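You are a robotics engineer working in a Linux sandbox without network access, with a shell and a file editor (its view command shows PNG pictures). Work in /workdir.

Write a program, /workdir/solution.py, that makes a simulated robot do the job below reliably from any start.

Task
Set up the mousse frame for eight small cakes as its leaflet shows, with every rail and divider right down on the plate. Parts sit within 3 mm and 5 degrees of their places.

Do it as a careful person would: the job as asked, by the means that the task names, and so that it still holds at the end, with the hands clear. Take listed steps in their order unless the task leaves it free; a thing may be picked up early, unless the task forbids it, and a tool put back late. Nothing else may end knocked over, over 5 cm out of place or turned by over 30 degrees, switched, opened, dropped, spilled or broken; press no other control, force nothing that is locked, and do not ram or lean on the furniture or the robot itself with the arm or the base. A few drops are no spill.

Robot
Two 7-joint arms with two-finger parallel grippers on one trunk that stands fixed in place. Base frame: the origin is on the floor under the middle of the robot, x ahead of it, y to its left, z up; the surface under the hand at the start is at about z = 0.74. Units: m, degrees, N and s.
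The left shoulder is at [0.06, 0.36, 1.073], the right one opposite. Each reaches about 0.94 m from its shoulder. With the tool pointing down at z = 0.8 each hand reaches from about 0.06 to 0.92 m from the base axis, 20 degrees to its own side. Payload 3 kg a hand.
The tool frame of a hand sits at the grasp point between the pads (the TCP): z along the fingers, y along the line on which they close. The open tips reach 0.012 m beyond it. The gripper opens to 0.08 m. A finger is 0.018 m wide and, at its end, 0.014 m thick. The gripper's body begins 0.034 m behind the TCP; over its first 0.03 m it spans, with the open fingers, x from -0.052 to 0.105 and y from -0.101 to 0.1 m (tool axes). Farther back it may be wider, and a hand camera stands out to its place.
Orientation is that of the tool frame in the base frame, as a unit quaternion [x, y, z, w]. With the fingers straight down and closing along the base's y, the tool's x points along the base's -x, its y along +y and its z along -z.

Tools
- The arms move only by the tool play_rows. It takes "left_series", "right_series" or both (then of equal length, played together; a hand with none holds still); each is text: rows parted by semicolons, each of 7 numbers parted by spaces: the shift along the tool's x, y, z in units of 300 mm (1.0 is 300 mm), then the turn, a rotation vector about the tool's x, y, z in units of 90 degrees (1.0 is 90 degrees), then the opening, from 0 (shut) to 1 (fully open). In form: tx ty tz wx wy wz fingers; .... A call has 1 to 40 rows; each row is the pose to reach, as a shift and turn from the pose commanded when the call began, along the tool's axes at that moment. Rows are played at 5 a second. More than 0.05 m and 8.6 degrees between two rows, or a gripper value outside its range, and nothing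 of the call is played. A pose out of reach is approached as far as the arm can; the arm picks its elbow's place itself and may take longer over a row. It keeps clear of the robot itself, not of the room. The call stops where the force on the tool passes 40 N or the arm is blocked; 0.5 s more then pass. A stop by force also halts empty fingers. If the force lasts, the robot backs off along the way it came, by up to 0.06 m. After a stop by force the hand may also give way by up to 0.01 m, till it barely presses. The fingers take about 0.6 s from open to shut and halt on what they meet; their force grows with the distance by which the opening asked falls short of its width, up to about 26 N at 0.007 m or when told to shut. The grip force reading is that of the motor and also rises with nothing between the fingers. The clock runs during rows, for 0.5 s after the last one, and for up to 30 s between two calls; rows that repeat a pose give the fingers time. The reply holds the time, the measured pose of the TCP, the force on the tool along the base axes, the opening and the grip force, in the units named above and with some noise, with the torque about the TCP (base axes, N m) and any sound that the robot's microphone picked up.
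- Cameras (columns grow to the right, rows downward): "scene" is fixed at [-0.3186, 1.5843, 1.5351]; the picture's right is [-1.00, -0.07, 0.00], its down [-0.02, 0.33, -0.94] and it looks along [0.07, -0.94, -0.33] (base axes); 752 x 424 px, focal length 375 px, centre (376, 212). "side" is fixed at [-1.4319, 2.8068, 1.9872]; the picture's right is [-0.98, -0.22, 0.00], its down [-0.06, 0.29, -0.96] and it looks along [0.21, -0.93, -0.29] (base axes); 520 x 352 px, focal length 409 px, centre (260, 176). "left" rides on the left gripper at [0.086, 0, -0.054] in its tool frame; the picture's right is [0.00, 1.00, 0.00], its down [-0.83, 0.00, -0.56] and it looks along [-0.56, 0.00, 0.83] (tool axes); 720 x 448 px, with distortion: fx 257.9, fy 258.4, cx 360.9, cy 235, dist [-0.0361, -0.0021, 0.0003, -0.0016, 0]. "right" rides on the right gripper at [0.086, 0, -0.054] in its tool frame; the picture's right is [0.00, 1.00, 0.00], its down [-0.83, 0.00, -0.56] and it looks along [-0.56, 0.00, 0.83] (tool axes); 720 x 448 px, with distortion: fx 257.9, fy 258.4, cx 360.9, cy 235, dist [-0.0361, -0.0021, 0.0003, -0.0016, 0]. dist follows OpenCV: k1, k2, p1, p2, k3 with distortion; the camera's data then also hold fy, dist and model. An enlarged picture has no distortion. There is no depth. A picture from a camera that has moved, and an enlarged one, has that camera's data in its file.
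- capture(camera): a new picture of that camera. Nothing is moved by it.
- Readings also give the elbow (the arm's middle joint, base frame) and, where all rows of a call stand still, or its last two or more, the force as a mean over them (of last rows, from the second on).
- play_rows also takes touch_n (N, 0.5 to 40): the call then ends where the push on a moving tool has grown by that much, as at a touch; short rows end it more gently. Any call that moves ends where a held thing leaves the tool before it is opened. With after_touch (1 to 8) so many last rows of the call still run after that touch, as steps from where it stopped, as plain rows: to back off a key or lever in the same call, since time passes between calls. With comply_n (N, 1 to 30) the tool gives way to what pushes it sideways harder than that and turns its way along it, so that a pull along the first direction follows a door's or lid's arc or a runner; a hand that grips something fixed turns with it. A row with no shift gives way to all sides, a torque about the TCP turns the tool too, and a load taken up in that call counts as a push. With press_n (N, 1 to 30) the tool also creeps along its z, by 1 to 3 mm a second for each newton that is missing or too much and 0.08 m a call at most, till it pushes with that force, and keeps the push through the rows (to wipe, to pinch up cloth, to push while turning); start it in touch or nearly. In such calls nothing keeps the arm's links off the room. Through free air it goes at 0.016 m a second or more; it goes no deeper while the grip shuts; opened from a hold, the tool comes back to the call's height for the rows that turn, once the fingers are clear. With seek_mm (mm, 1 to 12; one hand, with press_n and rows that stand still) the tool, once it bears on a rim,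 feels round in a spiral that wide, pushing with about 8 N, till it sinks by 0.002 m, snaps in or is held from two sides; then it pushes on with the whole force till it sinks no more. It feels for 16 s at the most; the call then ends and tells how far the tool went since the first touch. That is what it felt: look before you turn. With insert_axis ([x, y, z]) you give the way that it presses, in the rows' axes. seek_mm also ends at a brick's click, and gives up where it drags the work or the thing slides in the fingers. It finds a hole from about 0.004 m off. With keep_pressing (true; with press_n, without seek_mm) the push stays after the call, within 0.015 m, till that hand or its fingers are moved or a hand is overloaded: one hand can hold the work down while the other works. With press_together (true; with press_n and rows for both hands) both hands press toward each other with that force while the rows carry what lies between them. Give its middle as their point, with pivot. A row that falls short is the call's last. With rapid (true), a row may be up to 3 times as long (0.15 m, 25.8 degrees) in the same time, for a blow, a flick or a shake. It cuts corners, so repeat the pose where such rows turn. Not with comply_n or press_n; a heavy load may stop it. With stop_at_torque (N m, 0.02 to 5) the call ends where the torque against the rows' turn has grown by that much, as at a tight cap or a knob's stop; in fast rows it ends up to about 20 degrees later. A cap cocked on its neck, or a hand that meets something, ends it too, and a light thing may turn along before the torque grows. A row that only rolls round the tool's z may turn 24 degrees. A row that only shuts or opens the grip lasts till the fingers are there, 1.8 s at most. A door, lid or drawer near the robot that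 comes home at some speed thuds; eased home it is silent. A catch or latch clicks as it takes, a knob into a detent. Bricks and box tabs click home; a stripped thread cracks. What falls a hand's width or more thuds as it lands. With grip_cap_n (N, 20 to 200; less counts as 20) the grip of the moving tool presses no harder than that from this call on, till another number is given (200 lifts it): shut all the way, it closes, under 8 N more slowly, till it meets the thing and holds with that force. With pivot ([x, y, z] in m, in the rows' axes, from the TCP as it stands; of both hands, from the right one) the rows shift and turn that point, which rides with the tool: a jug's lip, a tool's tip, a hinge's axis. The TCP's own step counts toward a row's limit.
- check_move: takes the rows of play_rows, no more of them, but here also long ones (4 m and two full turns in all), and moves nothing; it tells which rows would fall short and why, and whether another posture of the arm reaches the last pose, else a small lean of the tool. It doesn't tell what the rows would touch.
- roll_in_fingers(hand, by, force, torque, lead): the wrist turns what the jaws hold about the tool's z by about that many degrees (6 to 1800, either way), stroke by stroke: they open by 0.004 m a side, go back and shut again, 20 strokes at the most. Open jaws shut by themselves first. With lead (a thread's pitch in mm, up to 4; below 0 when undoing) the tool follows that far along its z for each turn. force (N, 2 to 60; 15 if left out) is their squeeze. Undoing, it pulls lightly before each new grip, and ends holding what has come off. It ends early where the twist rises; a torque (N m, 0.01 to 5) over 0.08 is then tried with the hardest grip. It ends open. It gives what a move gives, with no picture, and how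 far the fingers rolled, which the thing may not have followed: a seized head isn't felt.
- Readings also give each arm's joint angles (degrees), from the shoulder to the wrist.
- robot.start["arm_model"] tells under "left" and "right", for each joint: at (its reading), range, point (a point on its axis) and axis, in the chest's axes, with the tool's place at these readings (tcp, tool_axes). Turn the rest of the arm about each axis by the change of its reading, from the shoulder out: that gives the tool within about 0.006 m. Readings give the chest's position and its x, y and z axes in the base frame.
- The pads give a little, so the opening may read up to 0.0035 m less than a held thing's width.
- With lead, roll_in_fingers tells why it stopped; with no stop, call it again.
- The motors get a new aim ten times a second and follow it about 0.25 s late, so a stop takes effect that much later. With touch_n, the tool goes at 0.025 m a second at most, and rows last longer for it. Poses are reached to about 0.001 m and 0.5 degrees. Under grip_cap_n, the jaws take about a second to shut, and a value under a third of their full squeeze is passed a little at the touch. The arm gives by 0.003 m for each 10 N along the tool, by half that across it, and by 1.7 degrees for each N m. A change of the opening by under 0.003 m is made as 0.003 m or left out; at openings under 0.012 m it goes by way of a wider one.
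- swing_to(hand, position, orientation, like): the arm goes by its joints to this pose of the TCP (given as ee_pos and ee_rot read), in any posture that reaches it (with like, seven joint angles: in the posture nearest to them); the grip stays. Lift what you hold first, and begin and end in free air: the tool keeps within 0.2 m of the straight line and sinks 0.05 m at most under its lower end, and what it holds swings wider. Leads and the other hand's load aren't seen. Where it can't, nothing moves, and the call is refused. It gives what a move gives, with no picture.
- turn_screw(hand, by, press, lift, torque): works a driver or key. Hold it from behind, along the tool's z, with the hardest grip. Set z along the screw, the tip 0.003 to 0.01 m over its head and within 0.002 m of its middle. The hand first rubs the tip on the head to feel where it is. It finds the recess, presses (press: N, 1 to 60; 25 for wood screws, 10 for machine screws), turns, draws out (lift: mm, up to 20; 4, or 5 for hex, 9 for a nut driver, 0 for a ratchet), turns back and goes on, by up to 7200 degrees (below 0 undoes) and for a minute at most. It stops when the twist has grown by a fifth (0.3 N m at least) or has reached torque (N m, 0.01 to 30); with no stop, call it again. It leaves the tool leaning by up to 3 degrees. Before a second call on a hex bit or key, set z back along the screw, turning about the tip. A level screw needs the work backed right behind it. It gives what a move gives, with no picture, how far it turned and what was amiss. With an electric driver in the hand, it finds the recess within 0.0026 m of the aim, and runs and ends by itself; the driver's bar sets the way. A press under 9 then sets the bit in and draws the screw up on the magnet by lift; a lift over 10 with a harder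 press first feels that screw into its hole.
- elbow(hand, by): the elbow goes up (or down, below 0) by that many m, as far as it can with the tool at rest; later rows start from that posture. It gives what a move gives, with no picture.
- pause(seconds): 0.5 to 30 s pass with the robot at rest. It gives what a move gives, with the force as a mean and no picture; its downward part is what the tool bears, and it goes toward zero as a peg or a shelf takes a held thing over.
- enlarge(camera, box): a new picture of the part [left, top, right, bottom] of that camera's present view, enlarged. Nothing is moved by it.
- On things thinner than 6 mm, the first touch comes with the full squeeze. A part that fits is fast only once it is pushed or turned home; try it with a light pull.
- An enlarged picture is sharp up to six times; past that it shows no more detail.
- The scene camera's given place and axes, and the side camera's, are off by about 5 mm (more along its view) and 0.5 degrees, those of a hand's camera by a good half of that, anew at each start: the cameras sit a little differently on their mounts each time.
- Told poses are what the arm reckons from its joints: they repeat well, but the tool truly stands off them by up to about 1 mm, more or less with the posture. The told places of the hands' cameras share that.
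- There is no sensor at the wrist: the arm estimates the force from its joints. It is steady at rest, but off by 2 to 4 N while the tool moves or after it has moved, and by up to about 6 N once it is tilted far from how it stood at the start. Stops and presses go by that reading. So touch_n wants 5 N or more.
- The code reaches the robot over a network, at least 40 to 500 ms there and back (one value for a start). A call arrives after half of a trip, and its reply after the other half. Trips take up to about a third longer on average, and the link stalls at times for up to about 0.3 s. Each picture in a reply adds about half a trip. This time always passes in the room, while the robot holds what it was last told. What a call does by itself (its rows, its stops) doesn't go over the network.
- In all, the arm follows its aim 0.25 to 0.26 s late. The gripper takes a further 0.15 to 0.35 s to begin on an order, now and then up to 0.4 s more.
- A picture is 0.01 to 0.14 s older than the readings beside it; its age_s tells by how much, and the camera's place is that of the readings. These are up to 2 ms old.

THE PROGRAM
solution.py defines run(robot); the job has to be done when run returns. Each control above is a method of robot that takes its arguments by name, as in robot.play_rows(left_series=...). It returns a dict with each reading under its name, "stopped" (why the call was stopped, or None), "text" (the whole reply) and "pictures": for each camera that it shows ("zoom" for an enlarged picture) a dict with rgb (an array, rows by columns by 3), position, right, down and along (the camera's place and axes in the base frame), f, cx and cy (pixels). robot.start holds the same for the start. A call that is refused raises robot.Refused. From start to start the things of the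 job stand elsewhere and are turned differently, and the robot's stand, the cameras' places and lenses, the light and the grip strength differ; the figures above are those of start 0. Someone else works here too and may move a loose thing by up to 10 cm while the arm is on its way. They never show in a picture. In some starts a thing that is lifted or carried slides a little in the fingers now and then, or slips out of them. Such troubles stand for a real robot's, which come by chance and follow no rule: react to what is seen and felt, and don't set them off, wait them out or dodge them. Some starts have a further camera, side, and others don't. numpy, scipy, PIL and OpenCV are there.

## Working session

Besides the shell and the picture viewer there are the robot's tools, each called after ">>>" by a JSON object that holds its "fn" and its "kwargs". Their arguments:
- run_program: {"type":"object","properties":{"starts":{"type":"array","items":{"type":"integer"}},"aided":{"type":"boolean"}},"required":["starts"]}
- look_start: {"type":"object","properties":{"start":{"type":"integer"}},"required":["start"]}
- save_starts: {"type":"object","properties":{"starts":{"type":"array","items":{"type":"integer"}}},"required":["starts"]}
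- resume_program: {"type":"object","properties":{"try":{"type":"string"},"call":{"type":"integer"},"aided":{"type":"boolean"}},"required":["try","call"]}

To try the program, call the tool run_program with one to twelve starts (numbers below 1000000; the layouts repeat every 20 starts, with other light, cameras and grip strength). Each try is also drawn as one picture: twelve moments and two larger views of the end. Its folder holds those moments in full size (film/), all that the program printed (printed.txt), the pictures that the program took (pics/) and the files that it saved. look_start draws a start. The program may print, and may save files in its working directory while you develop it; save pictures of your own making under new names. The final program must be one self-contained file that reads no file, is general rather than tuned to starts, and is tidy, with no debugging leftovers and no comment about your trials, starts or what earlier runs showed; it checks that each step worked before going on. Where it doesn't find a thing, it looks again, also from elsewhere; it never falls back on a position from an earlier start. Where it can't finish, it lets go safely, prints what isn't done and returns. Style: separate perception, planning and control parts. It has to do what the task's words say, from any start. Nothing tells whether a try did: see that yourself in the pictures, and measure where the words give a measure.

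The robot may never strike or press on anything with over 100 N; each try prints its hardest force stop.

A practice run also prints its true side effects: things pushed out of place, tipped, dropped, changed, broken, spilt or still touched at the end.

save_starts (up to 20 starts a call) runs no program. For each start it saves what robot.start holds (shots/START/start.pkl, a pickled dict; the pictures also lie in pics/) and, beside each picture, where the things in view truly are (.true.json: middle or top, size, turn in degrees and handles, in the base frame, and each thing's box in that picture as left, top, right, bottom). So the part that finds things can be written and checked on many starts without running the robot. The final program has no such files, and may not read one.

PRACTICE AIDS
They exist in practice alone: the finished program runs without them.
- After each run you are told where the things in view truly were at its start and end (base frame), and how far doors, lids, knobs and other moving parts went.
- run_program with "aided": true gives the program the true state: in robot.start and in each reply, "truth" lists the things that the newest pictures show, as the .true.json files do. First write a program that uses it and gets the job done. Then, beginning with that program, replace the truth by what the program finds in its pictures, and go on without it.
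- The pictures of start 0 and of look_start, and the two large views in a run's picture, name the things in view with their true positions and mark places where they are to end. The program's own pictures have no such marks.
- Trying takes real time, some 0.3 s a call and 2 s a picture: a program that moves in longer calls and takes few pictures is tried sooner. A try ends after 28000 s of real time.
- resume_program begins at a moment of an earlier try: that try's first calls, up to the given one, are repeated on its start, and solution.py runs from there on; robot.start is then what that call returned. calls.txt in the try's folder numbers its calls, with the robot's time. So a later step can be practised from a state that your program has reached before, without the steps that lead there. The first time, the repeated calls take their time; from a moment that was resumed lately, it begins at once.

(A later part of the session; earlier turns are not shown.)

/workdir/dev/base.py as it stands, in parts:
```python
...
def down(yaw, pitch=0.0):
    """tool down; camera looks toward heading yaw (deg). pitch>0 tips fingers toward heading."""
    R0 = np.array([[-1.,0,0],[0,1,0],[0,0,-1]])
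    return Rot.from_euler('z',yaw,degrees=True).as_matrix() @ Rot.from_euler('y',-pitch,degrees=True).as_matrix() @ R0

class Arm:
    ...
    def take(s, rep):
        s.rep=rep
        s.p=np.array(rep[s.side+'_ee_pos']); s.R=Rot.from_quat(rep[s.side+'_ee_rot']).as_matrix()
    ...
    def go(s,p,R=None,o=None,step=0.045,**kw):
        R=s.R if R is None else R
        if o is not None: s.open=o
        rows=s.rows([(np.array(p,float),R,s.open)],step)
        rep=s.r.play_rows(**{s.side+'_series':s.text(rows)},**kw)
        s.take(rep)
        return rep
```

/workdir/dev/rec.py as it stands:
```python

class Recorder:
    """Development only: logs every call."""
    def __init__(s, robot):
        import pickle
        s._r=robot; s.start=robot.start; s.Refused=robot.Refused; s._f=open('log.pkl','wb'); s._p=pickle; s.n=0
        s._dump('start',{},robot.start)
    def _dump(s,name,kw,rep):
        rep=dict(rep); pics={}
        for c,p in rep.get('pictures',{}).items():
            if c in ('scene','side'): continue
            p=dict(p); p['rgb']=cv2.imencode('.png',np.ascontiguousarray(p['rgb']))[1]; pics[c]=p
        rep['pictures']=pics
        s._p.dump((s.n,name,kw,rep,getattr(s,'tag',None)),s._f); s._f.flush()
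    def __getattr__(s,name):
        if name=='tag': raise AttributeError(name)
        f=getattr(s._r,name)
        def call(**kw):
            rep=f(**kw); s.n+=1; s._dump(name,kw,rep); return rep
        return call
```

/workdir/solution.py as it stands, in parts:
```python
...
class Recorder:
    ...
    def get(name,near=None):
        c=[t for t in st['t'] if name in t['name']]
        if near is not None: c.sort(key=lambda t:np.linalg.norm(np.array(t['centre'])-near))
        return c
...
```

```bash
cd /workdir && cat > dev/logs.py <<'EOF'
import pickle, cv2, numpy as np
def load(path, pics=True):
    out=[]
    with open(path+'/log.pkl','rb') as f:
        while True:
            try: n,name,kw,rep,tag=pickle.load(f)
            except EOFError: break
            if pics:
                for p in rep['pictures'].values(): p['rgb']=cv2.imdecode(p['rgb'],1)
            out.append((n,name,kw,rep,tag))
    return out
EOF
python3 -c "
import sys; sys.path.insert(0,'dev')
from logs import *
for s,a,b in ((0,60,73),(3,113,127)):
  for n,name,kw,rep,tag in load(f'runs/004_start{s}',False):
    if a<=n<=b: 
        t=[(t['centre'],t['tilt']) for t in rep['truth'] if 'divider' in t['name'] and t['centre'][2]>0.77]
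        print(n,name,tag,rep.get('time_s'),rep.get('right_ee_pos'),rep.get('right_finger_gap'),rep.get('right_finger_force'),t,rep.get('taken'))
"

```

```text
60 capture low divider None None None None [] 
61 play_rows None 64.0 [0.613, -0.163, 0.7751] 0.022 0.1 [] None
62 play_rows None 65.3 [0.613, -0.1631, 0.7747] 0.0038 25.8 [] None
63 play_rows None 66.4 [0.6127, -0.1623, 0.8594] 0.0038 26.1 [([0.638, -0.156, 0.851], 0)] None
64 capture held divider None None None None [([0.638, -0.156, 0.851], 0)] 
65 play_rows None 69.6 [0.564, 0.0746, 0.8631] 0.0035 26.4 [([0.578, 0.045, 0.823], 34)] None
66 capture over divider None None None None [([0.578, 0.045, 0.823], 34)] 
67 play_rows None 70.8 [0.5604, 0.0813, 0.856] 0.0038 26.0 [([0.576, 0.049, 0.819], 29)] None
68 capture hover divider None None None None [([0.576, 0.049, 0.819], 29)] 
69 play_rows None 73.9 [0.5576, 0.0861, 0.8171] 0.0035 25.9 [([0.577, 0.046, 0.792], 12)] None
70 capture in divider None None None None [([0.578, 0.046, 0.792], 12)] 
71 play_rows None 75.5 [0.5581, 0.0856, 0.817] 0.0157 0.1 [] None
72 play_rows None 76.6 [0.5578, 0.0853, 0.8695] 0.0157 0.0 [] None
73 capture after divider None None None None [] 
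113 capture low divider None None None None [] 
114 play_rows None 164.1 [0.5375, -0.2219, 0.7809] 0.0215 0.2 [] None
115 play_rows None 165.7 [0.5374, -0.2218, 0.7809] 0.0033 36.9 [] None
116 play_rows None 167.1 [0.5371, -0.2213, 0.8592] 0.003 37.2 [([0.548, -0.216, 0.815], 38)] None
117 capture held divider None None None None [([0.548, -0.216, 0.815], 38)] 
118 play_rows None 171.4 [0.588, 0.0881, 0.8617] 0.003 36.9 [([0.59, 0.071, 0.82], 29)] None
119 capture over divider None None None None [([0.591, 0.071, 0.82], 29)] 
120 play_rows None 173.4 [0.5889, 0.0809, 0.8581] 0.003 37.1 [([0.591, 0.064, 0.817], 30)] None
121 capture hover divider None None None None [([0.591, 0.064, 0.817], 30)] 
122 play_rows None 175.9 [0.5876, 0.0846, 0.8509] 0.003 37.2 [([0.59, 0.068, 0.809], 30)] None
123 capture in divider None None None None [([0.59, 0.068, 0.809], 30)] 
124 play_rows None 178.4 [0.5879, 0.0842, 0.8508] 0.0159 0.1 [([0.588, 0.085, 0.789], 0)] None
125 play_rows None 179.7 [0.5885, 0.0839, 0.8699] 0.0159 0.1 [([0.588, 0.085, 0.789], 0)] None
126 capture after divider None None None None [([0.588, 0.085, 0.789], 0)] 
127 play_rows None 184.1 [0.5513, -0.2537, 0.8711] 0.0218 0.0 [([0.588, 0.085, 0.789], 0)] None
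```

```bash
cd /workdir && cat dev/base.py dev/rec.py > solution.py && cat >> solution.py <<'EOF'

def wrap(a): return (a+90)%180-90
def run(robot):
    robot=Recorder(robot)
    out=open('notes.txt','w')
    def log(*a): print(*a,file=out,flush=True)
    L=Arm(robot,'left'); R=Arm(robot,'right')
    def get(a,name,near=None):
        c=[t for t in a.rep['truth'] if name in t['name']]
        if near is not None: c.sort(key=lambda t:np.linalg.norm(np.array(t['centre'])-near))
        return c
    def hd(y): return np.array([np.cos(np.radians(y)),np.sin(np.radians(y)),0])
    def inhand(a,name,tag):
        t=get(a,name,a.p)[0]; d=a.R.T@(np.array(t['centre'])-a.p)*1000
        bad=abs(d[0])>2.5 or abs(d[2]-9)>2.5 or t['tilt']>1
        if bad: log('    SLIDE',robot.n,tag,d.round(1),t['yaw'],t['tilt'],t['centre'],a.rep[a.side+'_finger_gap'],a.rep['stopped'])
        return t
    todo=[('rail',0,0),('rail',0,.052),('rail',0,-.052),('divider',0,0),('divider',.048,0),('divider',-.048,0),('divider',.096,0),('divider',-.096,0)]
    def where(a): return {t['name']:t['centre'] for t in a.rep['truth'] if 'rack' in t['name'] or 'plate' in t['name']}
    W=where(L)
    def watch(a,tag):
        for k,v in where(a).items():
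            if k in W and np.linalg.norm(np.array(v)-W[k])>0.008: log('   MOVED',robot.n,tag,k,W[k],v,a.p)
            W[k]=v
    R.go([0.45,-0.35,1.02],down(0,-25)); watch(R,'park')
    for name,px,py in todo:
        a=L if name=='rail' else R
        if name=='divider' and px==0: L.go([0.4,0.42,1.0],down(0)); R.take(L.rep)
        log(name,px,py)
        def pick():
            pl=get(a,'plate')[0]
            c=[q for q in get(a,name) if abs(q['centre'][2]-0.766)<0.0015]
            return c[0] if c else None
        t=pick()
        if t is None: log('none left'); return
        for k in range(3):
            y=wrap(t['yaw']); c=np.array(t['centre'])
            a.go([c[0],c[1],0.87],down(y),o=0.27); watch(a,'over rack')
            a.go([c[0],c[1],0.81],down(y)); watch(a,'low')
            t2=pick()
            if np.linalg.norm(np.array(t2['centre'])-t['centre'])<0.002: break
            log('   moved',t['centre'],t2['centre'],t2['yaw']); t=t2
            a.go([c[0],c[1],0.87])
        a.go([c[0],c[1],0.775],down(y),touch_n=8); watch(a,'down')
        a.go(a.p,o=0.0); inhand(a,name,'grip'); F=a.rep[a.side+'_finger_force']
        a.go([c[0],c[1],0.86],down(y)); inhand(a,name,'lifted'); watch(a,'lift')
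        for k in range(4):
            pl=get(a,'plate')[0]
            Y=wrap(pl['yaw']); y=Y if name=='rail' else wrap(Y+90)
            g=np.array(pl['centre'])+hd(Y)*px+hd(Y+90)*py
            a.go([g[0],g[1],0.86],down(y)); watch(a,'over plate')
            if get(a,'plate')[0]['centre']==pl['centre']: break
        t=inhand(a,name,'over')
        if a.rep[a.side+'_finger_gap']<0.002: log('LOST'); continue
        g[2]=0.769
        hov=0.028 if name=='rail' else 0.046
        a.go(a.p+g-np.array(t['centre'])+[0,0,hov],down(y)); t=inhand(a,name,'hover'); watch(a,'hover')
        p=a.p+g-np.array(t['centre'])-[0,0,0.001]
        if name=='divider': p[2]=max(p[2],0.789+0.012+0.001)
        a.go(p,down(y),touch_n=10,step=0.005); inhand(a,name,'in'); watch(a,'in'); s=a.rep['stopped']
        a.go(a.p,o=0.15); a.go([a.p[0],a.p[1],0.87])
        t=get(a,name,g)[0]; d=(np.array(t['centre'])-g)*1000
        if np.abs(d).max()>1.6 or t['tilt'] or s: log('   result',d.round(1),t['yaw'],t['tilt'],s)
    log('force',F)
EOF
```

```text
(no output)
```

>>> {"fn": "run_program", "kwargs": {"starts": [0,3,4,5,6,7,8,9,10,11], "aided": true}}

```text
start 0: the program ran to its end; ended at 128 s after 78 calls; force stops 0; side effects: none; picture: runs/005_start0/film.png
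truly, at the start (base frame, m): mousse frame plate middle [0.575, 0.051, 0.754], turned -155.0 degrees; long silver rail middle [0.535, 0.354, 0.766], turned -9.0 degrees; long silver rail middle [0.529, 0.319, 0.766], turned -9.0 degrees; long silver rail middle [0.524, 0.283, 0.766], turned -9.0 degrees; teal divider middle [0.638, -0.156, 0.766], turned 16.0 degrees; teal divider middle [0.648, -0.191, 0.766], turned 16.0 degrees; teal divider middle [0.658, -0.225, 0.766], turned 16.0 degrees; teal divider middle [0.668, -0.26, 0.766], turned 16.0 degrees; teal divider middle [0.678, -0.294, 0.766], turned 16.0 degrees; short drying rack middle [0.658, -0.225, 0.749], turned -74.0 degrees; blue bridge bar middle [0.575, -0.48, 0.744], turned -90.0 degrees; strainer disc middle [0.46, -0.5, 0.752], turned -90.0 degrees; long drying rack middle [0.529, 0.319, 0.749], turned -99.0 degrees; frame leaflet middle [0.86, 0.136, 0.873], turned -85.0 degrees; red knob middle [0.64, -0.5, 0.754], turned 90.0 degrees
truly, at the end (base frame, m): mousse frame plate middle [0.575, 0.051, 0.754], turned -155.0 degrees; long silver rail middle [0.576, 0.051, 0.769], turned 25.0 degrees; long silver rail middle [0.554, 0.098, 0.769], turned 25.0 degrees; long silver rail middle [0.597, 0.003, 0.769], turned 25.0 degrees; teal divider middle [0.575, 0.051, 0.769], turned -65.0 degrees; teal divider middle [0.619, 0.071, 0.769], turned -65.0 degrees; teal divider middle [0.634, -0.147, 0.76], turned -2.0 degrees; teal divider middle [0.662, 0.092, 0.769], turned -65.0 degrees; teal divider middle [0.489, 0.009, 0.769], turned -65.0 degrees; long drying rack middle [0.529, 0.319, 0.749], turned -99.0 degrees; short drying rack middle [0.658, -0.226, 0.749], turned -74.0 degrees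; frame leaflet middle [0.86, 0.136, 0.873], turned -85.0 degrees

start 3: the program ran to its end; ended at 152 s after 78 calls; force stops 0; side effects: none; picture: runs/005_start3/film.png
truly, at the start (base frame, m): mousse frame plate middle [0.496, 0.049, 0.754], turned -172.0 degrees; long silver rail middle [0.466, 0.274, 0.766], turned 5.0 degrees; long silver rail middle [0.469, 0.238, 0.766], turned 5.0 degrees; long silver rail middle [0.473, 0.203, 0.766], turned 5.0 degrees; teal divider middle [0.512, -0.113, 0.766], turned 26.0 degrees; teal divider middle [0.528, -0.145, 0.766], turned 26.0 degrees; teal divider middle [0.543, -0.177, 0.766], turned 26.0 degrees; teal divider middle [0.559, -0.21, 0.766], turned 26.0 degrees; teal divider middle [0.575, -0.242, 0.766], turned 26.0 degrees; long drying rack middle [0.469, 0.238, 0.749], turned -85.0 degrees; short drying rack middle [0.543, -0.177, 0.749], turned -64.0 degrees; blue bridge bar middle [0.525, -0.48, 0.744], turned -90.0 degrees; red knob middle [0.59, -0.5, 0.754], turned 90.0 degrees; strainer disc middle [0.41, -0.5, 0.752], turned -90.0 degrees; frame leaflet middle [0.789, 0.115, 0.873], turned -92.0 degrees; glaze depositor middle [0.455, -0.69, 0.842], turned -90.0 degrees
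truly, at the end (base frame, m): mousse frame plate middle [0.496, 0.049, 0.754], turned -172.0 degrees; long silver rail middle [0.496, 0.049, 0.769], turned 8.0 degrees; long silver rail middle [0.488, 0.1, 0.769], turned 8.0 degrees; long silver rail middle [0.503, -0.002, 0.769], turned 8.0 degrees; teal divider middle [0.496, 0.049, 0.769], turned -82.0 degrees; teal divider middle [0.543, 0.056, 0.769], turned -82.0 degrees; teal divider middle [0.448, 0.042, 0.769], turned -82.0 degrees; teal divider middle [0.591, 0.063, 0.769], turned -82.0 degrees; teal divider middle [0.626, -0.175, 0.764], turned 29.0 degrees; short drying rack middle [0.543, -0.177, 0.749], turned -64.0 degrees; blue bridge bar middle [0.525, -0.48, 0.744], turned -90.0 degrees; long drying rack middle [0.47, 0.238, 0.749], turned -85.0 degrees; red knob middle [0.59, -0.5, 0.754], turned 90.0 degrees; strainer disc middle [0.41, -0.5, 0.752], turned -90.0 degrees; frame leaflet middle [0.789, 0.115, 0.873], turned -92.0 degrees

start 4: the program ran to its end; ended at 123 s after 74 calls; force stops 0; side effects: none; picture: runs/005_start4/film.png
truly, at the start (base frame, m): mousse frame plate middle [0.499, 0.056, 0.754], turned 97.0 degrees; long silver rail middle [0.63, 0.37, 0.766], turned -10.0 degrees; long silver rail middle [0.624, 0.335, 0.766], turned -10.0 degrees; long silver rail middle [0.618, 0.299, 0.766], turned -10.0 degrees; teal divider middle [0.442, -0.138, 0.766], turned 0.0 degrees; teal divider middle [0.442, -0.174, 0.766], turned 0.0 degrees; teal divider middle [0.442, -0.21, 0.766], turned 0.0 degrees; teal divider middle [0.442, -0.246, 0.766], turned 0.0 degrees; teal divider middle [0.442, -0.282, 0.766], turned 0.0 degrees; short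 drying rack middle [0.442, -0.21, 0.749], turned -90.0 degrees; long drying rack middle [0.624, 0.335, 0.749], turned -100.0 degrees; frame leaflet middle [0.81, -0.073, 0.873], turned -96.0 degrees; blue bridge bar middle [0.575, -0.48, 0.744], turned -90.0 degrees; red knob middle [0.64, -0.5, 0.754], turned 90.0 degrees; strainer disc middle [0.46, -0.5, 0.752], turned -90.0 degrees
truly, at the end (base frame, m): mousse frame plate middle [0.499, 0.056, 0.754], turned 97.0 degrees; long silver rail middle [0.516, 0.053, 0.771], turned -83.0 degrees; long silver rail middle [0.55, 0.062, 0.769], turned -83.0 degrees; long silver rail middle [0.62, 0.294, 0.772], turned -6.0 degrees; teal divider middle [0.492, 0.056, 0.79], turned 7.0 degrees; teal divider middle [0.499, 0.008, 0.79], turned 7.0 degrees; teal divider middle [0.486, 0.103, 0.79], turned 7.0 degrees; teal divider middle [0.505, -0.041, 0.79], turned 7.0 degrees; teal divider middle [0.48, 0.15, 0.79], turned 7.0 degrees; long drying rack middle [0.624, 0.334, 0.749], turned -100.0 degrees; short drying rack middle [0.442, -0.21, 0.749], turned -90.0 degrees; frame leaflet middle [0.81, -0.073, 0.873], turned -96.0 degrees

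start 5: the program ran to its end; ended at 123 s after 82 calls; force stops 0; side effects: none; picture: runs/005_start5/film.png
truly, at the start (base frame, m): mousse frame plate middle [0.536, 0.062, 0.754], turned 93.0 degrees; long silver rail middle [0.416, 0.353, 0.766], turned 17.0 degrees; long silver rail middle [0.426, 0.319, 0.766], turned 17.0 degrees; long silver rail middle [0.437, 0.284, 0.766], turned 17.0 degrees; teal divider middle [0.337, -0.122, 0.766], turned 26.0 degrees; teal divider middle [0.352, -0.154, 0.766], turned 26.0 degrees; teal divider middle [0.368, -0.187, 0.766], turned 26.0 degrees; teal divider middle [0.384, -0.219, 0.766], turned 26.0 degrees; teal divider middle [0.4, -0.251, 0.766], turned 26.0 degrees; long drying rack middle [0.426, 0.319, 0.749], turned -73.0 degrees; short drying rack middle [0.368, -0.187, 0.749], turned -64.0 degrees; frame leaflet middle [0.758, -0.068, 0.873], turned -83.0 degrees; blue bridge bar middle [0.475, -0.48, 0.744], turned -90.0 degrees; red knob middle [0.54, -0.5, 0.754], turned 90.0 degrees; strainer disc middle [0.36, -0.5, 0.752], turned -90.0 degrees
truly, at the end (base frame, m): mousse frame plate middle [0.536, 0.062, 0.754], turned 93.0 degrees; long silver rail middle [0.536, 0.062, 0.769], turned -87.0 degrees; long silver rail middle [0.588, 0.065, 0.769], turned -87.0 degrees; long silver rail middle [0.484, 0.059, 0.769], turned -87.0 degrees; teal divider middle [0.536, 0.062, 0.769], turned 3.0 degrees; teal divider middle [0.538, 0.014, 0.769], turned 3.0 degrees; teal divider middle [0.534, 0.11, 0.769], turned 3.0 degrees; teal divider middle [0.54, -0.034, 0.769], turned 3.0 degrees; teal divider middle [0.532, 0.158, 0.769], turned 3.0 degrees; long drying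 rack middle [0.426, 0.32, 0.749], turned -73.0 degrees; frame leaflet middle [0.759, -0.068, 0.873], turned -83.0 degrees; short drying rack middle [0.368, -0.187, 0.749], turned -64.0 degrees

start 6: the program ran to its end; ended at 136 s after 82 calls; force stops 0; side effects: none; picture: runs/005_start6/film.png
truly, at the start (base frame, m): mousse frame plate middle [0.436, 0.165, 0.754], turned -27.0 degrees; long silver rail middle [0.412, 0.44, 0.766], turned -29.0 degrees; long silver rail middle [0.395, 0.409, 0.766], turned -29.0 degrees; long silver rail middle [0.377, 0.377, 0.766], turned -29.0 degrees; teal divider middle [0.415, -0.061, 0.766], turned -35.0 degrees; teal divider middle [0.394, -0.09, 0.766], turned -35.0 degrees; teal divider middle [0.374, -0.12, 0.766], turned -35.0 degrees; teal divider middle [0.353, -0.149, 0.766], turned -35.0 degrees; teal divider middle [0.333, -0.179, 0.766], turned -35.0 degrees; short drying rack middle [0.374, -0.12, 0.749], turned -125.0 degrees; frame leaflet middle [0.764, 0.185, 0.873], turned -104.0 degrees; long drying rack middle [0.395, 0.409, 0.749], turned -119.0 degrees; blue bridge bar middle [0.475, -0.38, 0.744], turned -90.0 degrees; red knob middle [0.54, -0.4, 0.754], turned 90.0 degrees
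truly, at the end (base frame, m): mousse frame plate middle [0.436, 0.165, 0.754], turned -27.0 degrees; long silver rail middle [0.436, 0.165, 0.769], turned -27.0 degrees; long silver rail middle [0.46, 0.211, 0.769], turned -27.0 degrees; long silver rail middle [0.412, 0.118, 0.769], turned -27.0 degrees; teal divider middle [0.436, 0.165, 0.769], turned 63.0 degrees; teal divider middle [0.479, 0.143, 0.769], turned 63.0 degrees; teal divider middle [0.393, 0.187, 0.769], turned 62.0 degrees; teal divider middle [0.522, 0.121, 0.769], turned 63.0 degrees; teal divider middle [0.351, 0.209, 0.769], turned 63.0 degrees; long drying rack middle [0.395, 0.409, 0.749], turned -119.0 degrees; short drying rack middle [0.373, -0.12, 0.749], turned -125.0 degrees; frame leaflet middle [0.764, 0.185, 0.873], turned -104.0 degrees

start 7: the program ran to its end; ended at 124 s after 82 calls; force stops 0; side effects: none; picture: runs/005_start7/film.png
truly, at the start (base frame, m): mousse frame plate middle [0.504, 0.056, 0.754], turned -24.0 degrees; long silver rail middle [0.606, 0.315, 0.766], turned 6.0 degrees; long silver rail middle [0.61, 0.279, 0.766], turned 6.0 degrees; long silver rail middle [0.614, 0.243, 0.766], turned 6.0 degrees; teal divider middle [0.498, -0.159, 0.766], turned 1.0 degrees; teal divider middle [0.498, -0.195, 0.766], turned 1.0 degrees; teal divider middle [0.499, -0.231, 0.766], turned 1.0 degrees; teal divider middle [0.5, -0.267, 0.766], turned 1.0 degrees; teal divider middle [0.5, -0.303, 0.766], turned 1.0 degrees; short drying rack middle [0.499, -0.231, 0.749], turned -89.0 degrees; blue bridge bar middle [0.575, -0.48, 0.744], turned -90.0 degrees; strainer disc middle [0.46, -0.5, 0.752], turned -90.0 degrees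; red knob middle [0.64, -0.5, 0.754], turned 90.0 degrees; long drying rack middle [0.61, 0.279, 0.749], turned -84.0 degrees; frame leaflet middle [0.801, -0.02, 0.873], turned -82.0 degrees; glaze depositor middle [0.505, -0.69, 0.842], turned -90.0 degrees
truly, at the end (base frame, m): mousse frame plate middle [0.504, 0.056, 0.754], turned -24.0 degrees; long silver rail middle [0.504, 0.056, 0.769], turned -24.0 degrees; long silver rail middle [0.525, 0.104, 0.769], turned -24.0 degrees; long silver rail middle [0.483, 0.009, 0.769], turned -24.0 degrees; teal divider middle [0.504, 0.056, 0.769], turned 66.0 degrees; teal divider middle [0.548, 0.037, 0.769], turned 66.0 degrees; teal divider middle [0.46, 0.076, 0.769], turned 66.0 degrees; teal divider middle [0.592, 0.018, 0.769], turned 66.0 degrees; teal divider middle [0.416, 0.096, 0.769], turned 66.0 degrees; long drying rack middle [0.61, 0.279, 0.749], turned -84.0 degrees; short drying rack middle [0.499, -0.231, 0.749], turned -89.0 degrees; frame leaflet middle [0.801, -0.02, 0.873], turned -82.0 degrees

start 8: the program ran to its end; ended at 146 s after 82 calls; force stops 0; side effects: none; picture: runs/005_start8/film.png
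truly, at the start (base frame, m): mousse frame plate middle [0.457, 0.145, 0.754], turned 18.0 degrees; long silver rail middle [0.446, 0.423, 0.766], turned -20.0 degrees; long silver rail middle [0.434, 0.389, 0.766], turned -20.0 degrees; long silver rail middle [0.422, 0.355, 0.766], turned -20.0 degrees; teal divider middle [0.527, -0.068, 0.766], turned 31.0 degrees; teal divider middle [0.546, -0.099, 0.766], turned 31.0 degrees; teal divider middle [0.564, -0.13, 0.766], turned 31.0 degrees; teal divider middle [0.583, -0.161, 0.766], turned 31.0 degrees; teal divider middle [0.601, -0.192, 0.766], turned 31.0 degrees; frame leaflet middle [0.734, 0.199, 0.873], turned -87.0 degrees; short drying rack middle [0.564, -0.13, 0.749], turned -59.0 degrees; long drying rack middle [0.434, 0.389, 0.749], turned -110.0 degrees; red knob middle [0.54, -0.45, 0.754], turned 90.0 degrees; blue bridge bar middle [0.475, -0.43, 0.744], turned -90.0 degrees
truly, at the end (base frame, m): mousse frame plate middle [0.457, 0.145, 0.754], turned 18.0 degrees; long silver rail middle [0.457, 0.145, 0.769], turned 18.0 degrees; long silver rail middle [0.441, 0.194, 0.769], turned 18.0 degrees; long silver rail middle [0.473, 0.095, 0.769], turned 18.0 degrees; teal divider middle [0.457, 0.145, 0.769], turned -72.0 degrees; teal divider middle [0.502, 0.16, 0.769], turned -72.0 degrees; teal divider middle [0.411, 0.13, 0.769], turned -72.0 degrees; teal divider middle [0.548, 0.175, 0.769], turned -72.0 degrees; teal divider middle [0.366, 0.114, 0.769], turned -72.0 degrees; long drying rack middle [0.434, 0.389, 0.749], turned -110.0 degrees; short drying rack middle [0.564, -0.13, 0.749], turned -59.0 degrees; frame leaflet middle [0.734, 0.199, 0.873], turned -87.0 degrees

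start 9: the program ran to its end; ended at 140 s after 82 calls; force stops 0; side effects: none; picture: runs/005_start9/film.png
truly, at the start (base frame, m): mousse frame plate middle [0.474, 0.097, 0.754], turned -99.0 degrees; long silver rail middle [0.44, 0.419, 0.766], turned 16.0 degrees; long silver rail middle [0.45, 0.384, 0.766], turned 16.0 degrees; long silver rail middle [0.46, 0.35, 0.766], turned 16.0 degrees; teal divider middle [0.445, -0.138, 0.766], turned 9.0 degrees; teal divider middle [0.451, -0.173, 0.766], turned 9.0 degrees; teal divider middle [0.456, -0.209, 0.766], turned 9.0 degrees; teal divider middle [0.461, -0.245, 0.766], turned 9.0 degrees; teal divider middle [0.467, -0.28, 0.766], turned 9.0 degrees; long drying rack middle [0.45, 0.384, 0.749], turned -74.0 degrees; red knob middle [0.54, -0.45, 0.754], turned 90.0 degrees; short drying rack middle [0.456, -0.209, 0.749], turned -81.0 degrees; blue bridge bar middle [0.475, -0.43, 0.744], turned -90.0 degrees; frame leaflet middle [0.789, -0.003, 0.873], turned -98.0 degrees; strainer disc middle [0.36, -0.45, 0.752], turned -90.0 degrees
truly, at the end (base frame, m): mousse frame plate middle [0.474, 0.097, 0.754], turned -99.0 degrees; long silver rail middle [0.474, 0.097, 0.769], turned 81.0 degrees; long silver rail middle [0.422, 0.105, 0.769], turned 81.0 degrees; long silver rail middle [0.525, 0.088, 0.769], turned 81.0 degrees; teal divider middle [0.474, 0.097, 0.769], turned -9.0 degrees; teal divider middle [0.481, 0.144, 0.769], turned -9.0 degrees; teal divider middle [0.466, 0.05, 0.769], turned -9.0 degrees; teal divider middle [0.489, 0.192, 0.769], turned -9.0 degrees; teal divider middle [0.459, 0.002, 0.769], turned -9.0 degrees; short drying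 rack middle [0.455, -0.209, 0.749], turned -81.0 degrees; long drying rack middle [0.45, 0.384, 0.749], turned -74.0 degrees; frame leaflet middle [0.789, -0.003, 0.873], turned -98.0 degrees; blue bridge bar middle [0.475, -0.43, 0.744], turned -90.0 degrees

start 10: the program ran to its end; ended at 127 s after 74 calls; force stops 0; side effects: none; picture: runs/005_start10/film.png
truly, at the start (base frame, m): mousse frame plate middle [0.557, 0.1, 0.754], turned 82.0 degrees; long silver rail middle [0.549, 0.392, 0.766], turned 21.0 degrees; long silver rail middle [0.561, 0.359, 0.766], turned 21.0 degrees; long silver rail middle [0.574, 0.325, 0.766], turned 21.0 degrees; teal divider middle [0.41, -0.103, 0.766], turned 38.0 degrees; teal divider middle [0.432, -0.131, 0.766], turned 38.0 degrees; teal divider middle [0.454, -0.16, 0.766], turned 38.0 degrees; teal divider middle [0.477, -0.188, 0.766], turned 38.0 degrees; teal divider middle [0.499, -0.217, 0.766], turned 38.0 degrees; long drying rack middle [0.561, 0.359, 0.749], turned -69.0 degrees; short drying rack middle [0.454, -0.16, 0.749], turned -52.0 degrees; red knob middle [0.59, -0.45, 0.754], turned 90.0 degrees; blue bridge bar middle [0.525, -0.43, 0.744], turned -90.0 degrees; frame leaflet middle [0.818, 0.031, 0.873], turned -75.0 degrees; strainer disc middle [0.41, -0.45, 0.752], turned -90.0 degrees
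truly, at the end (base frame, m): mousse frame plate middle [0.557, 0.1, 0.754], turned 82.0 degrees; long silver rail middle [0.557, 0.1, 0.769], turned 82.0 degrees; long silver rail middle [0.506, 0.107, 0.769], turned 82.0 degrees; long silver rail middle [0.609, 0.093, 0.769], turned 82.0 degrees; teal divider middle [0.42, -0.114, 0.76], turned 38.0 degrees; teal divider middle [0.424, -0.12, 0.764], turned 38.0 degrees; teal divider middle [0.551, 0.053, 0.769], turned -8.0 degrees; teal divider middle [0.57, 0.195, 0.769], turned -8.0 degrees; teal divider middle [0.544, 0.004, 0.769], turned -8.0 degrees; short drying rack middle [0.456, -0.162, 0.749], turned -51.0 degrees; frame leaflet middle [0.818, 0.031, 0.873], turned -75.0 degrees; long drying rack middle [0.561, 0.36, 0.749], turned -69.0 degrees

start 11: the program ran to its end; ended at 160 s after 82 calls; force stops 0; side effects: none; picture: runs/005_start11/film.png
truly, at the start (base frame, m): mousse frame plate middle [0.493, 0.064, 0.754], turned -15.0 degrees; long silver rail middle [0.52, 0.345, 0.766], turned 1.0 degrees; long silver rail middle [0.521, 0.309, 0.766], turned 1.0 degrees; long silver rail middle [0.522, 0.273, 0.766], turned 1.0 degrees; teal divider middle [0.571, -0.115, 0.766], turned -35.0 degrees; teal divider middle [0.55, -0.145, 0.766], turned -35.0 degrees; teal divider middle [0.53, -0.174, 0.766], turned -35.0 degrees; teal divider middle [0.509, -0.204, 0.766], turned -35.0 degrees; teal divider middle [0.489, -0.234, 0.766], turned -35.0 degrees; short drying rack middle [0.53, -0.174, 0.749], turned -125.0 degrees; long drying rack middle [0.521, 0.309, 0.749], turned -89.0 degrees; blue bridge bar middle [0.525, -0.48, 0.744], turned -90.0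 degrees; strainer disc middle [0.41, -0.5, 0.752], turned -90.0 degrees; red knob middle [0.59, -0.5, 0.754], turned 90.0 degrees; frame leaflet middle [0.82, -0.025, 0.873], turned -93.0 degrees
truly, at the end (base frame, m): mousse frame plate middle [0.493, 0.064, 0.754], turned -15.0 degrees; long silver rail middle [0.493, 0.064, 0.769], turned -15.0 degrees; long silver rail middle [0.507, 0.114, 0.769], turned -15.0 degrees; long silver rail middle [0.48, 0.014, 0.769], turned -15.0 degrees; teal divider middle [0.493, 0.064, 0.769], turned 75.0 degrees; teal divider middle [0.54, 0.051, 0.769], turned 75.0 degrees; teal divider middle [0.447, 0.076, 0.769], turned 75.0 degrees; teal divider middle [0.586, 0.039, 0.769], turned 75.0 degrees; teal divider middle [0.4, 0.089, 0.769], turned 75.0 degrees; long drying rack middle [0.521, 0.309, 0.749], turned -89.0 degrees; short drying rack middle [0.53, -0.174, 0.749], turned -125.0 degrees; frame leaflet middle [0.82, -0.025, 0.873], turned -93.0 degrees
```

```bash
cd /workdir && cat > dev/notes.sh <<'EOF'
for d in $(ls -d runs/$1_start* | sort -t t -k3 -n); do echo == $d; awk '/^(rail|divider)/{h=$0;next}{if(h)print h; h=""; print}' $d/notes.txt; done
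EOF
sh dev/notes.sh 005
```

```text
== runs/005_start0
divider -0.048 0
    SLIDE 58 over [-30.2 -15.5 100.8] -2.0 90 [0.634, -0.148, 0.76] 0.0 stopped in row 5 (right hand): the held thing left the tool; the commanded pose is now the measured one
LOST
divider -0.096 0
force 26.1
== runs/005_start3
rail 0 0.052
    SLIDE 19 in [-0.5 -0.3  8. ] 8.0 4 [0.488, 0.1, 0.778] 0.0041 stopped in row 7 (left hand): the force on the tool changed by as much as was asked; the commanded pose now lies on the row's line, as far along as the tool got
   result [-0.8 -0.5  0. ] 8.0 0 stopped in row 7 (left hand): the force on the tool changed by as much as was asked; the commanded pose now lies on the row's line, as far along as the tool got
divider 0.048 0
    SLIDE 47 lifted [ 0.4 -0.2 30.8] 26.0 1 [0.527, -0.145, 0.829] 0.003 None
    SLIDE 48 over [-0.2  0.2 31. ] -82.0 1 [0.544, 0.056, 0.829] 0.003 None
    SLIDE 49 hover [-0.4  0.  31.3] -82.0 1 [0.544, 0.055, 0.815] 0.003 None
    SLIDE 50 in [-0.  -0.1 31.7] -82.0 0 [0.543, 0.056, 0.77] 0.003 None
divider -0.096 0
    SLIDE 78 over [-86.9   5.2  96.9] 29.0 3 [0.626, -0.175, 0.764] 0.0 stopped in row 3 (right hand): the held thing left the tool; the commanded pose is now the measured one
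LOST
force 37.1
== runs/005_start4
rail 0 0
    SLIDE 7 over [-5.5 17.8 88.6] -83.0 90 [0.517, 0.053, 0.771] 0.0 stopped in row 10 (left hand): the held thing left the tool; the commanded pose is now the measured one
LOST
rail 0 0.052
   result [-0.6 -0.3  0. ] -83.0 0 stopped in row 6 (left hand): the force on the tool changed by as much as was asked; the commanded pose now lies on the row's line, as far along as the tool got
rail 0 -0.052
    SLIDE 22 lifted [-3.2 -4.8 87.8] -6.0 5 [0.62, 0.294, 0.772] 0.0 stopped in row 2 (left hand): the held thing left the tool; the commanded pose is now the measured one
    SLIDE 23 over [-5.3 69.3 88.5] -83.0 90 [0.516, 0.053, 0.771] 0.0 None
LOST
divider 0 0
   result [-7.  0. 21.] 7.0 19 None
divider 0.048 0
   result [-5.8 -0.4 21. ] 7.0 19 None
divider -0.048 0
   result [-7.2 -0.6 21. ] 7.0 19 None
divider 0.096 0
   result [-5.7 -1.7 21. ] 7.0 19 None
divider -0.096 0
   result [-7.3 -1.3 21. ] 7.0 19 None
force 40.9
== runs/005_start5
rail 0 -0.052
   result [-0.1  0.7  0. ] -88.0 0 stopped in row 4 (left hand): the force on the tool changed by as much as was asked; the commanded pose now lies on the row's line, as far along as the tool got
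divider -0.048 0
   result [0.5 0.1 0. ] 3.0 1 None
divider -0.096 0
force 33.8
== runs/005_start6
rail 0 0.052
    SLIDE 19 in [-0.1 -1.2  8. ] -27.0 4 [0.459, 0.211, 0.778] 0.0038 stopped in row 6 (left hand): the force on the tool changed by as much as was asked; the commanded pose now lies on the row's line, as far along as the tool got
   result [ 0.4 -0.3  0. ] -27.0 0 stopped in row 6 (left hand): the force on the tool changed by as much as was asked; the commanded pose now lies on the row's line, as far along as the tool got
divider -0.096 0
force 32.9
== runs/005_start7
rail 0 0
    SLIDE 9 in [-1.1  0.   9.1] -24.0 4 [0.504, 0.056, 0.778] 0.0038 stopped in row 7 (left hand): the force on the tool changed by as much as was asked; the commanded pose now lies on the row's line, as far along as the tool got
   result [0. 0. 0.] -24.0 0 stopped in row 7 (left hand): the force on the tool changed by as much as was asked; the commanded pose now lies on the row's line, as far along as the tool got
rail 0 0.052
    SLIDE 19 in [-1.8 -0.1  9.7] -24.0 4 [0.525, 0.104, 0.777] 0.0038 stopped in row 6 (left hand): the force on the tool changed by as much as was asked; the commanded pose now lies on the row's line, as far along as the tool got
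   result [-0.2  0.5  0. ] -24.0 0 stopped in row 6 (left hand): the force on the tool changed by as much as was asked; the commanded pose now lies on the row's line, as far along as the tool got
divider -0.048 0
   result [-0.1  0.5  0. ] 66.0 1 None
divider 0.096 0
   result [0.3 1.  0. ] 66.0 1 None
divider -0.096 0
force 24.2
== runs/005_start8
rail 0 0
    SLIDE 9 in [-0.4 -0.7  7.8] 18.0 4 [0.457, 0.145, 0.778] 0.004 stopped in row 6 (left hand): the force on the tool changed by as much as was asked; the commanded pose now lies on the row's line, as far along as the tool got
   result [0. 0. 0.] 18.0 0 stopped in row 6 (left hand): the force on the tool changed by as much as was asked; the commanded pose now lies on the row's line, as far along as the tool got
rail 0 0.052
    SLIDE 19 in [ 0.2 -0.7  9.4] 18.0 5 [0.441, 0.194, 0.778] 0.004 stopped in row 6 (left hand): the force on the tool changed by as much as was asked; the commanded pose now lies on the row's line, as far along as the tool got
   result [ 0.1 -0.5  0. ] 18.0 0 stopped in row 6 (left hand): the force on the tool changed by as much as was asked; the commanded pose now lies on the row's line, as far along as the tool got
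divider 0 0
   result [0. 0. 0.] -72.0 1 None
divider 0.048 0
   result [-0.7  0.2  0. ] -72.0 1 None
divider -0.048 0
   result [-0.3 -0.2  0. ] -72.0 1 None
divider -0.096 0
force 22.1
== runs/005_start9
divider 0 0
   result [ 1.  0. 13.] -9.0 5 None
divider 0.096 0
   result [-0.   0.2  0. ] -9.0 2 None
divider -0.096 0
force 36.7
== runs/005_start10
divider 0 0
    SLIDE 37 lifted [ -1.5 -14.8 100.3] 38.0 90 [0.42, -0.114, 0.76] 0.0 stopped in row 2 (right hand): the held thing left the tool; the commanded pose is now the measured one
    SLIDE 38 over [ 105.2 -230.3  101.1] 38.0 90 [0.42, -0.114, 0.76] 0.0 None
LOST
divider 0.048 0
    SLIDE 43 lifted [ 0.1 -0.7 30.7] 38.0 1 [0.434, -0.132, 0.829] 0.0042 None
    SLIDE 44 over [ 9.6  9.1 96.1] 38.0 90 [0.424, -0.12, 0.764] 0.0 stopped in row 1 (right hand): the held thing left the tool; the commanded pose is now the measured one
LOST
divider -0.048 0
   result [ 0.7 -0.5  0. ] -8.0 1 None
divider -0.096 0
   result [ 0.4 -0.9  0. ] -8.0 1 None
force 26.8
== runs/005_start11
rail 0 0.052
    SLIDE 19 in [ 0.1 -0.3  8.7] -15.0 4 [0.506, 0.114, 0.777] 0.004 stopped in row 7 (left hand): the force on the tool changed by as much as was asked; the commanded pose now lies on the row's line, as far along as the tool got
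   result [ 0.5 -0.2  0. ] -15.0 0 stopped in row 7 (left hand): the force on the tool changed by as much as was asked; the commanded pose now lies on the row's line, as far along as the tool got
divider 0.096 0
   result [ 0.3 -1.2  0. ] 75.0 1 None
divider -0.096 0
force 24.7
```

```bash
cd /workdir && python3 - <<'EOF'
s=open('solution.py').read()
s=s.replace("abs(d[2]-9)>2.5","abs(d[2]+5)>2.5").replace("o=0.27","o=0.17").replace("a.go([c[0],c[1],0.775],down(y),touch_n=8); watch(a,'down')","a.go([c[0],c[1],0.761],down(y),touch_n=8); watch(a,'down')\n        if a.rep['stopped']: log('   down stopped',a.p)")
s=s.replace("a.go(a.p,o=0.15); a.go","a.go(a.p,o=0.08); a.go(a.p,o=0.15); a.go")
s=s.replace("if np.abs(d).max()>1.6 or t['tilt'] or s: log('   result',d.round(1),t['yaw'],t['tilt'],s)","if np.abs(d).max()>1.6 or t['tilt']>1 or s: log('   result',d.round(1),t['yaw'],t['tilt'],s and s[:20])")
s=s.replace("a.rep['stopped'])\n        return t","(a.rep['stopped'] or '')[:50])\n        return t")
open('solution.py','w').write(s)
EOF
```

```text
(no output)
```

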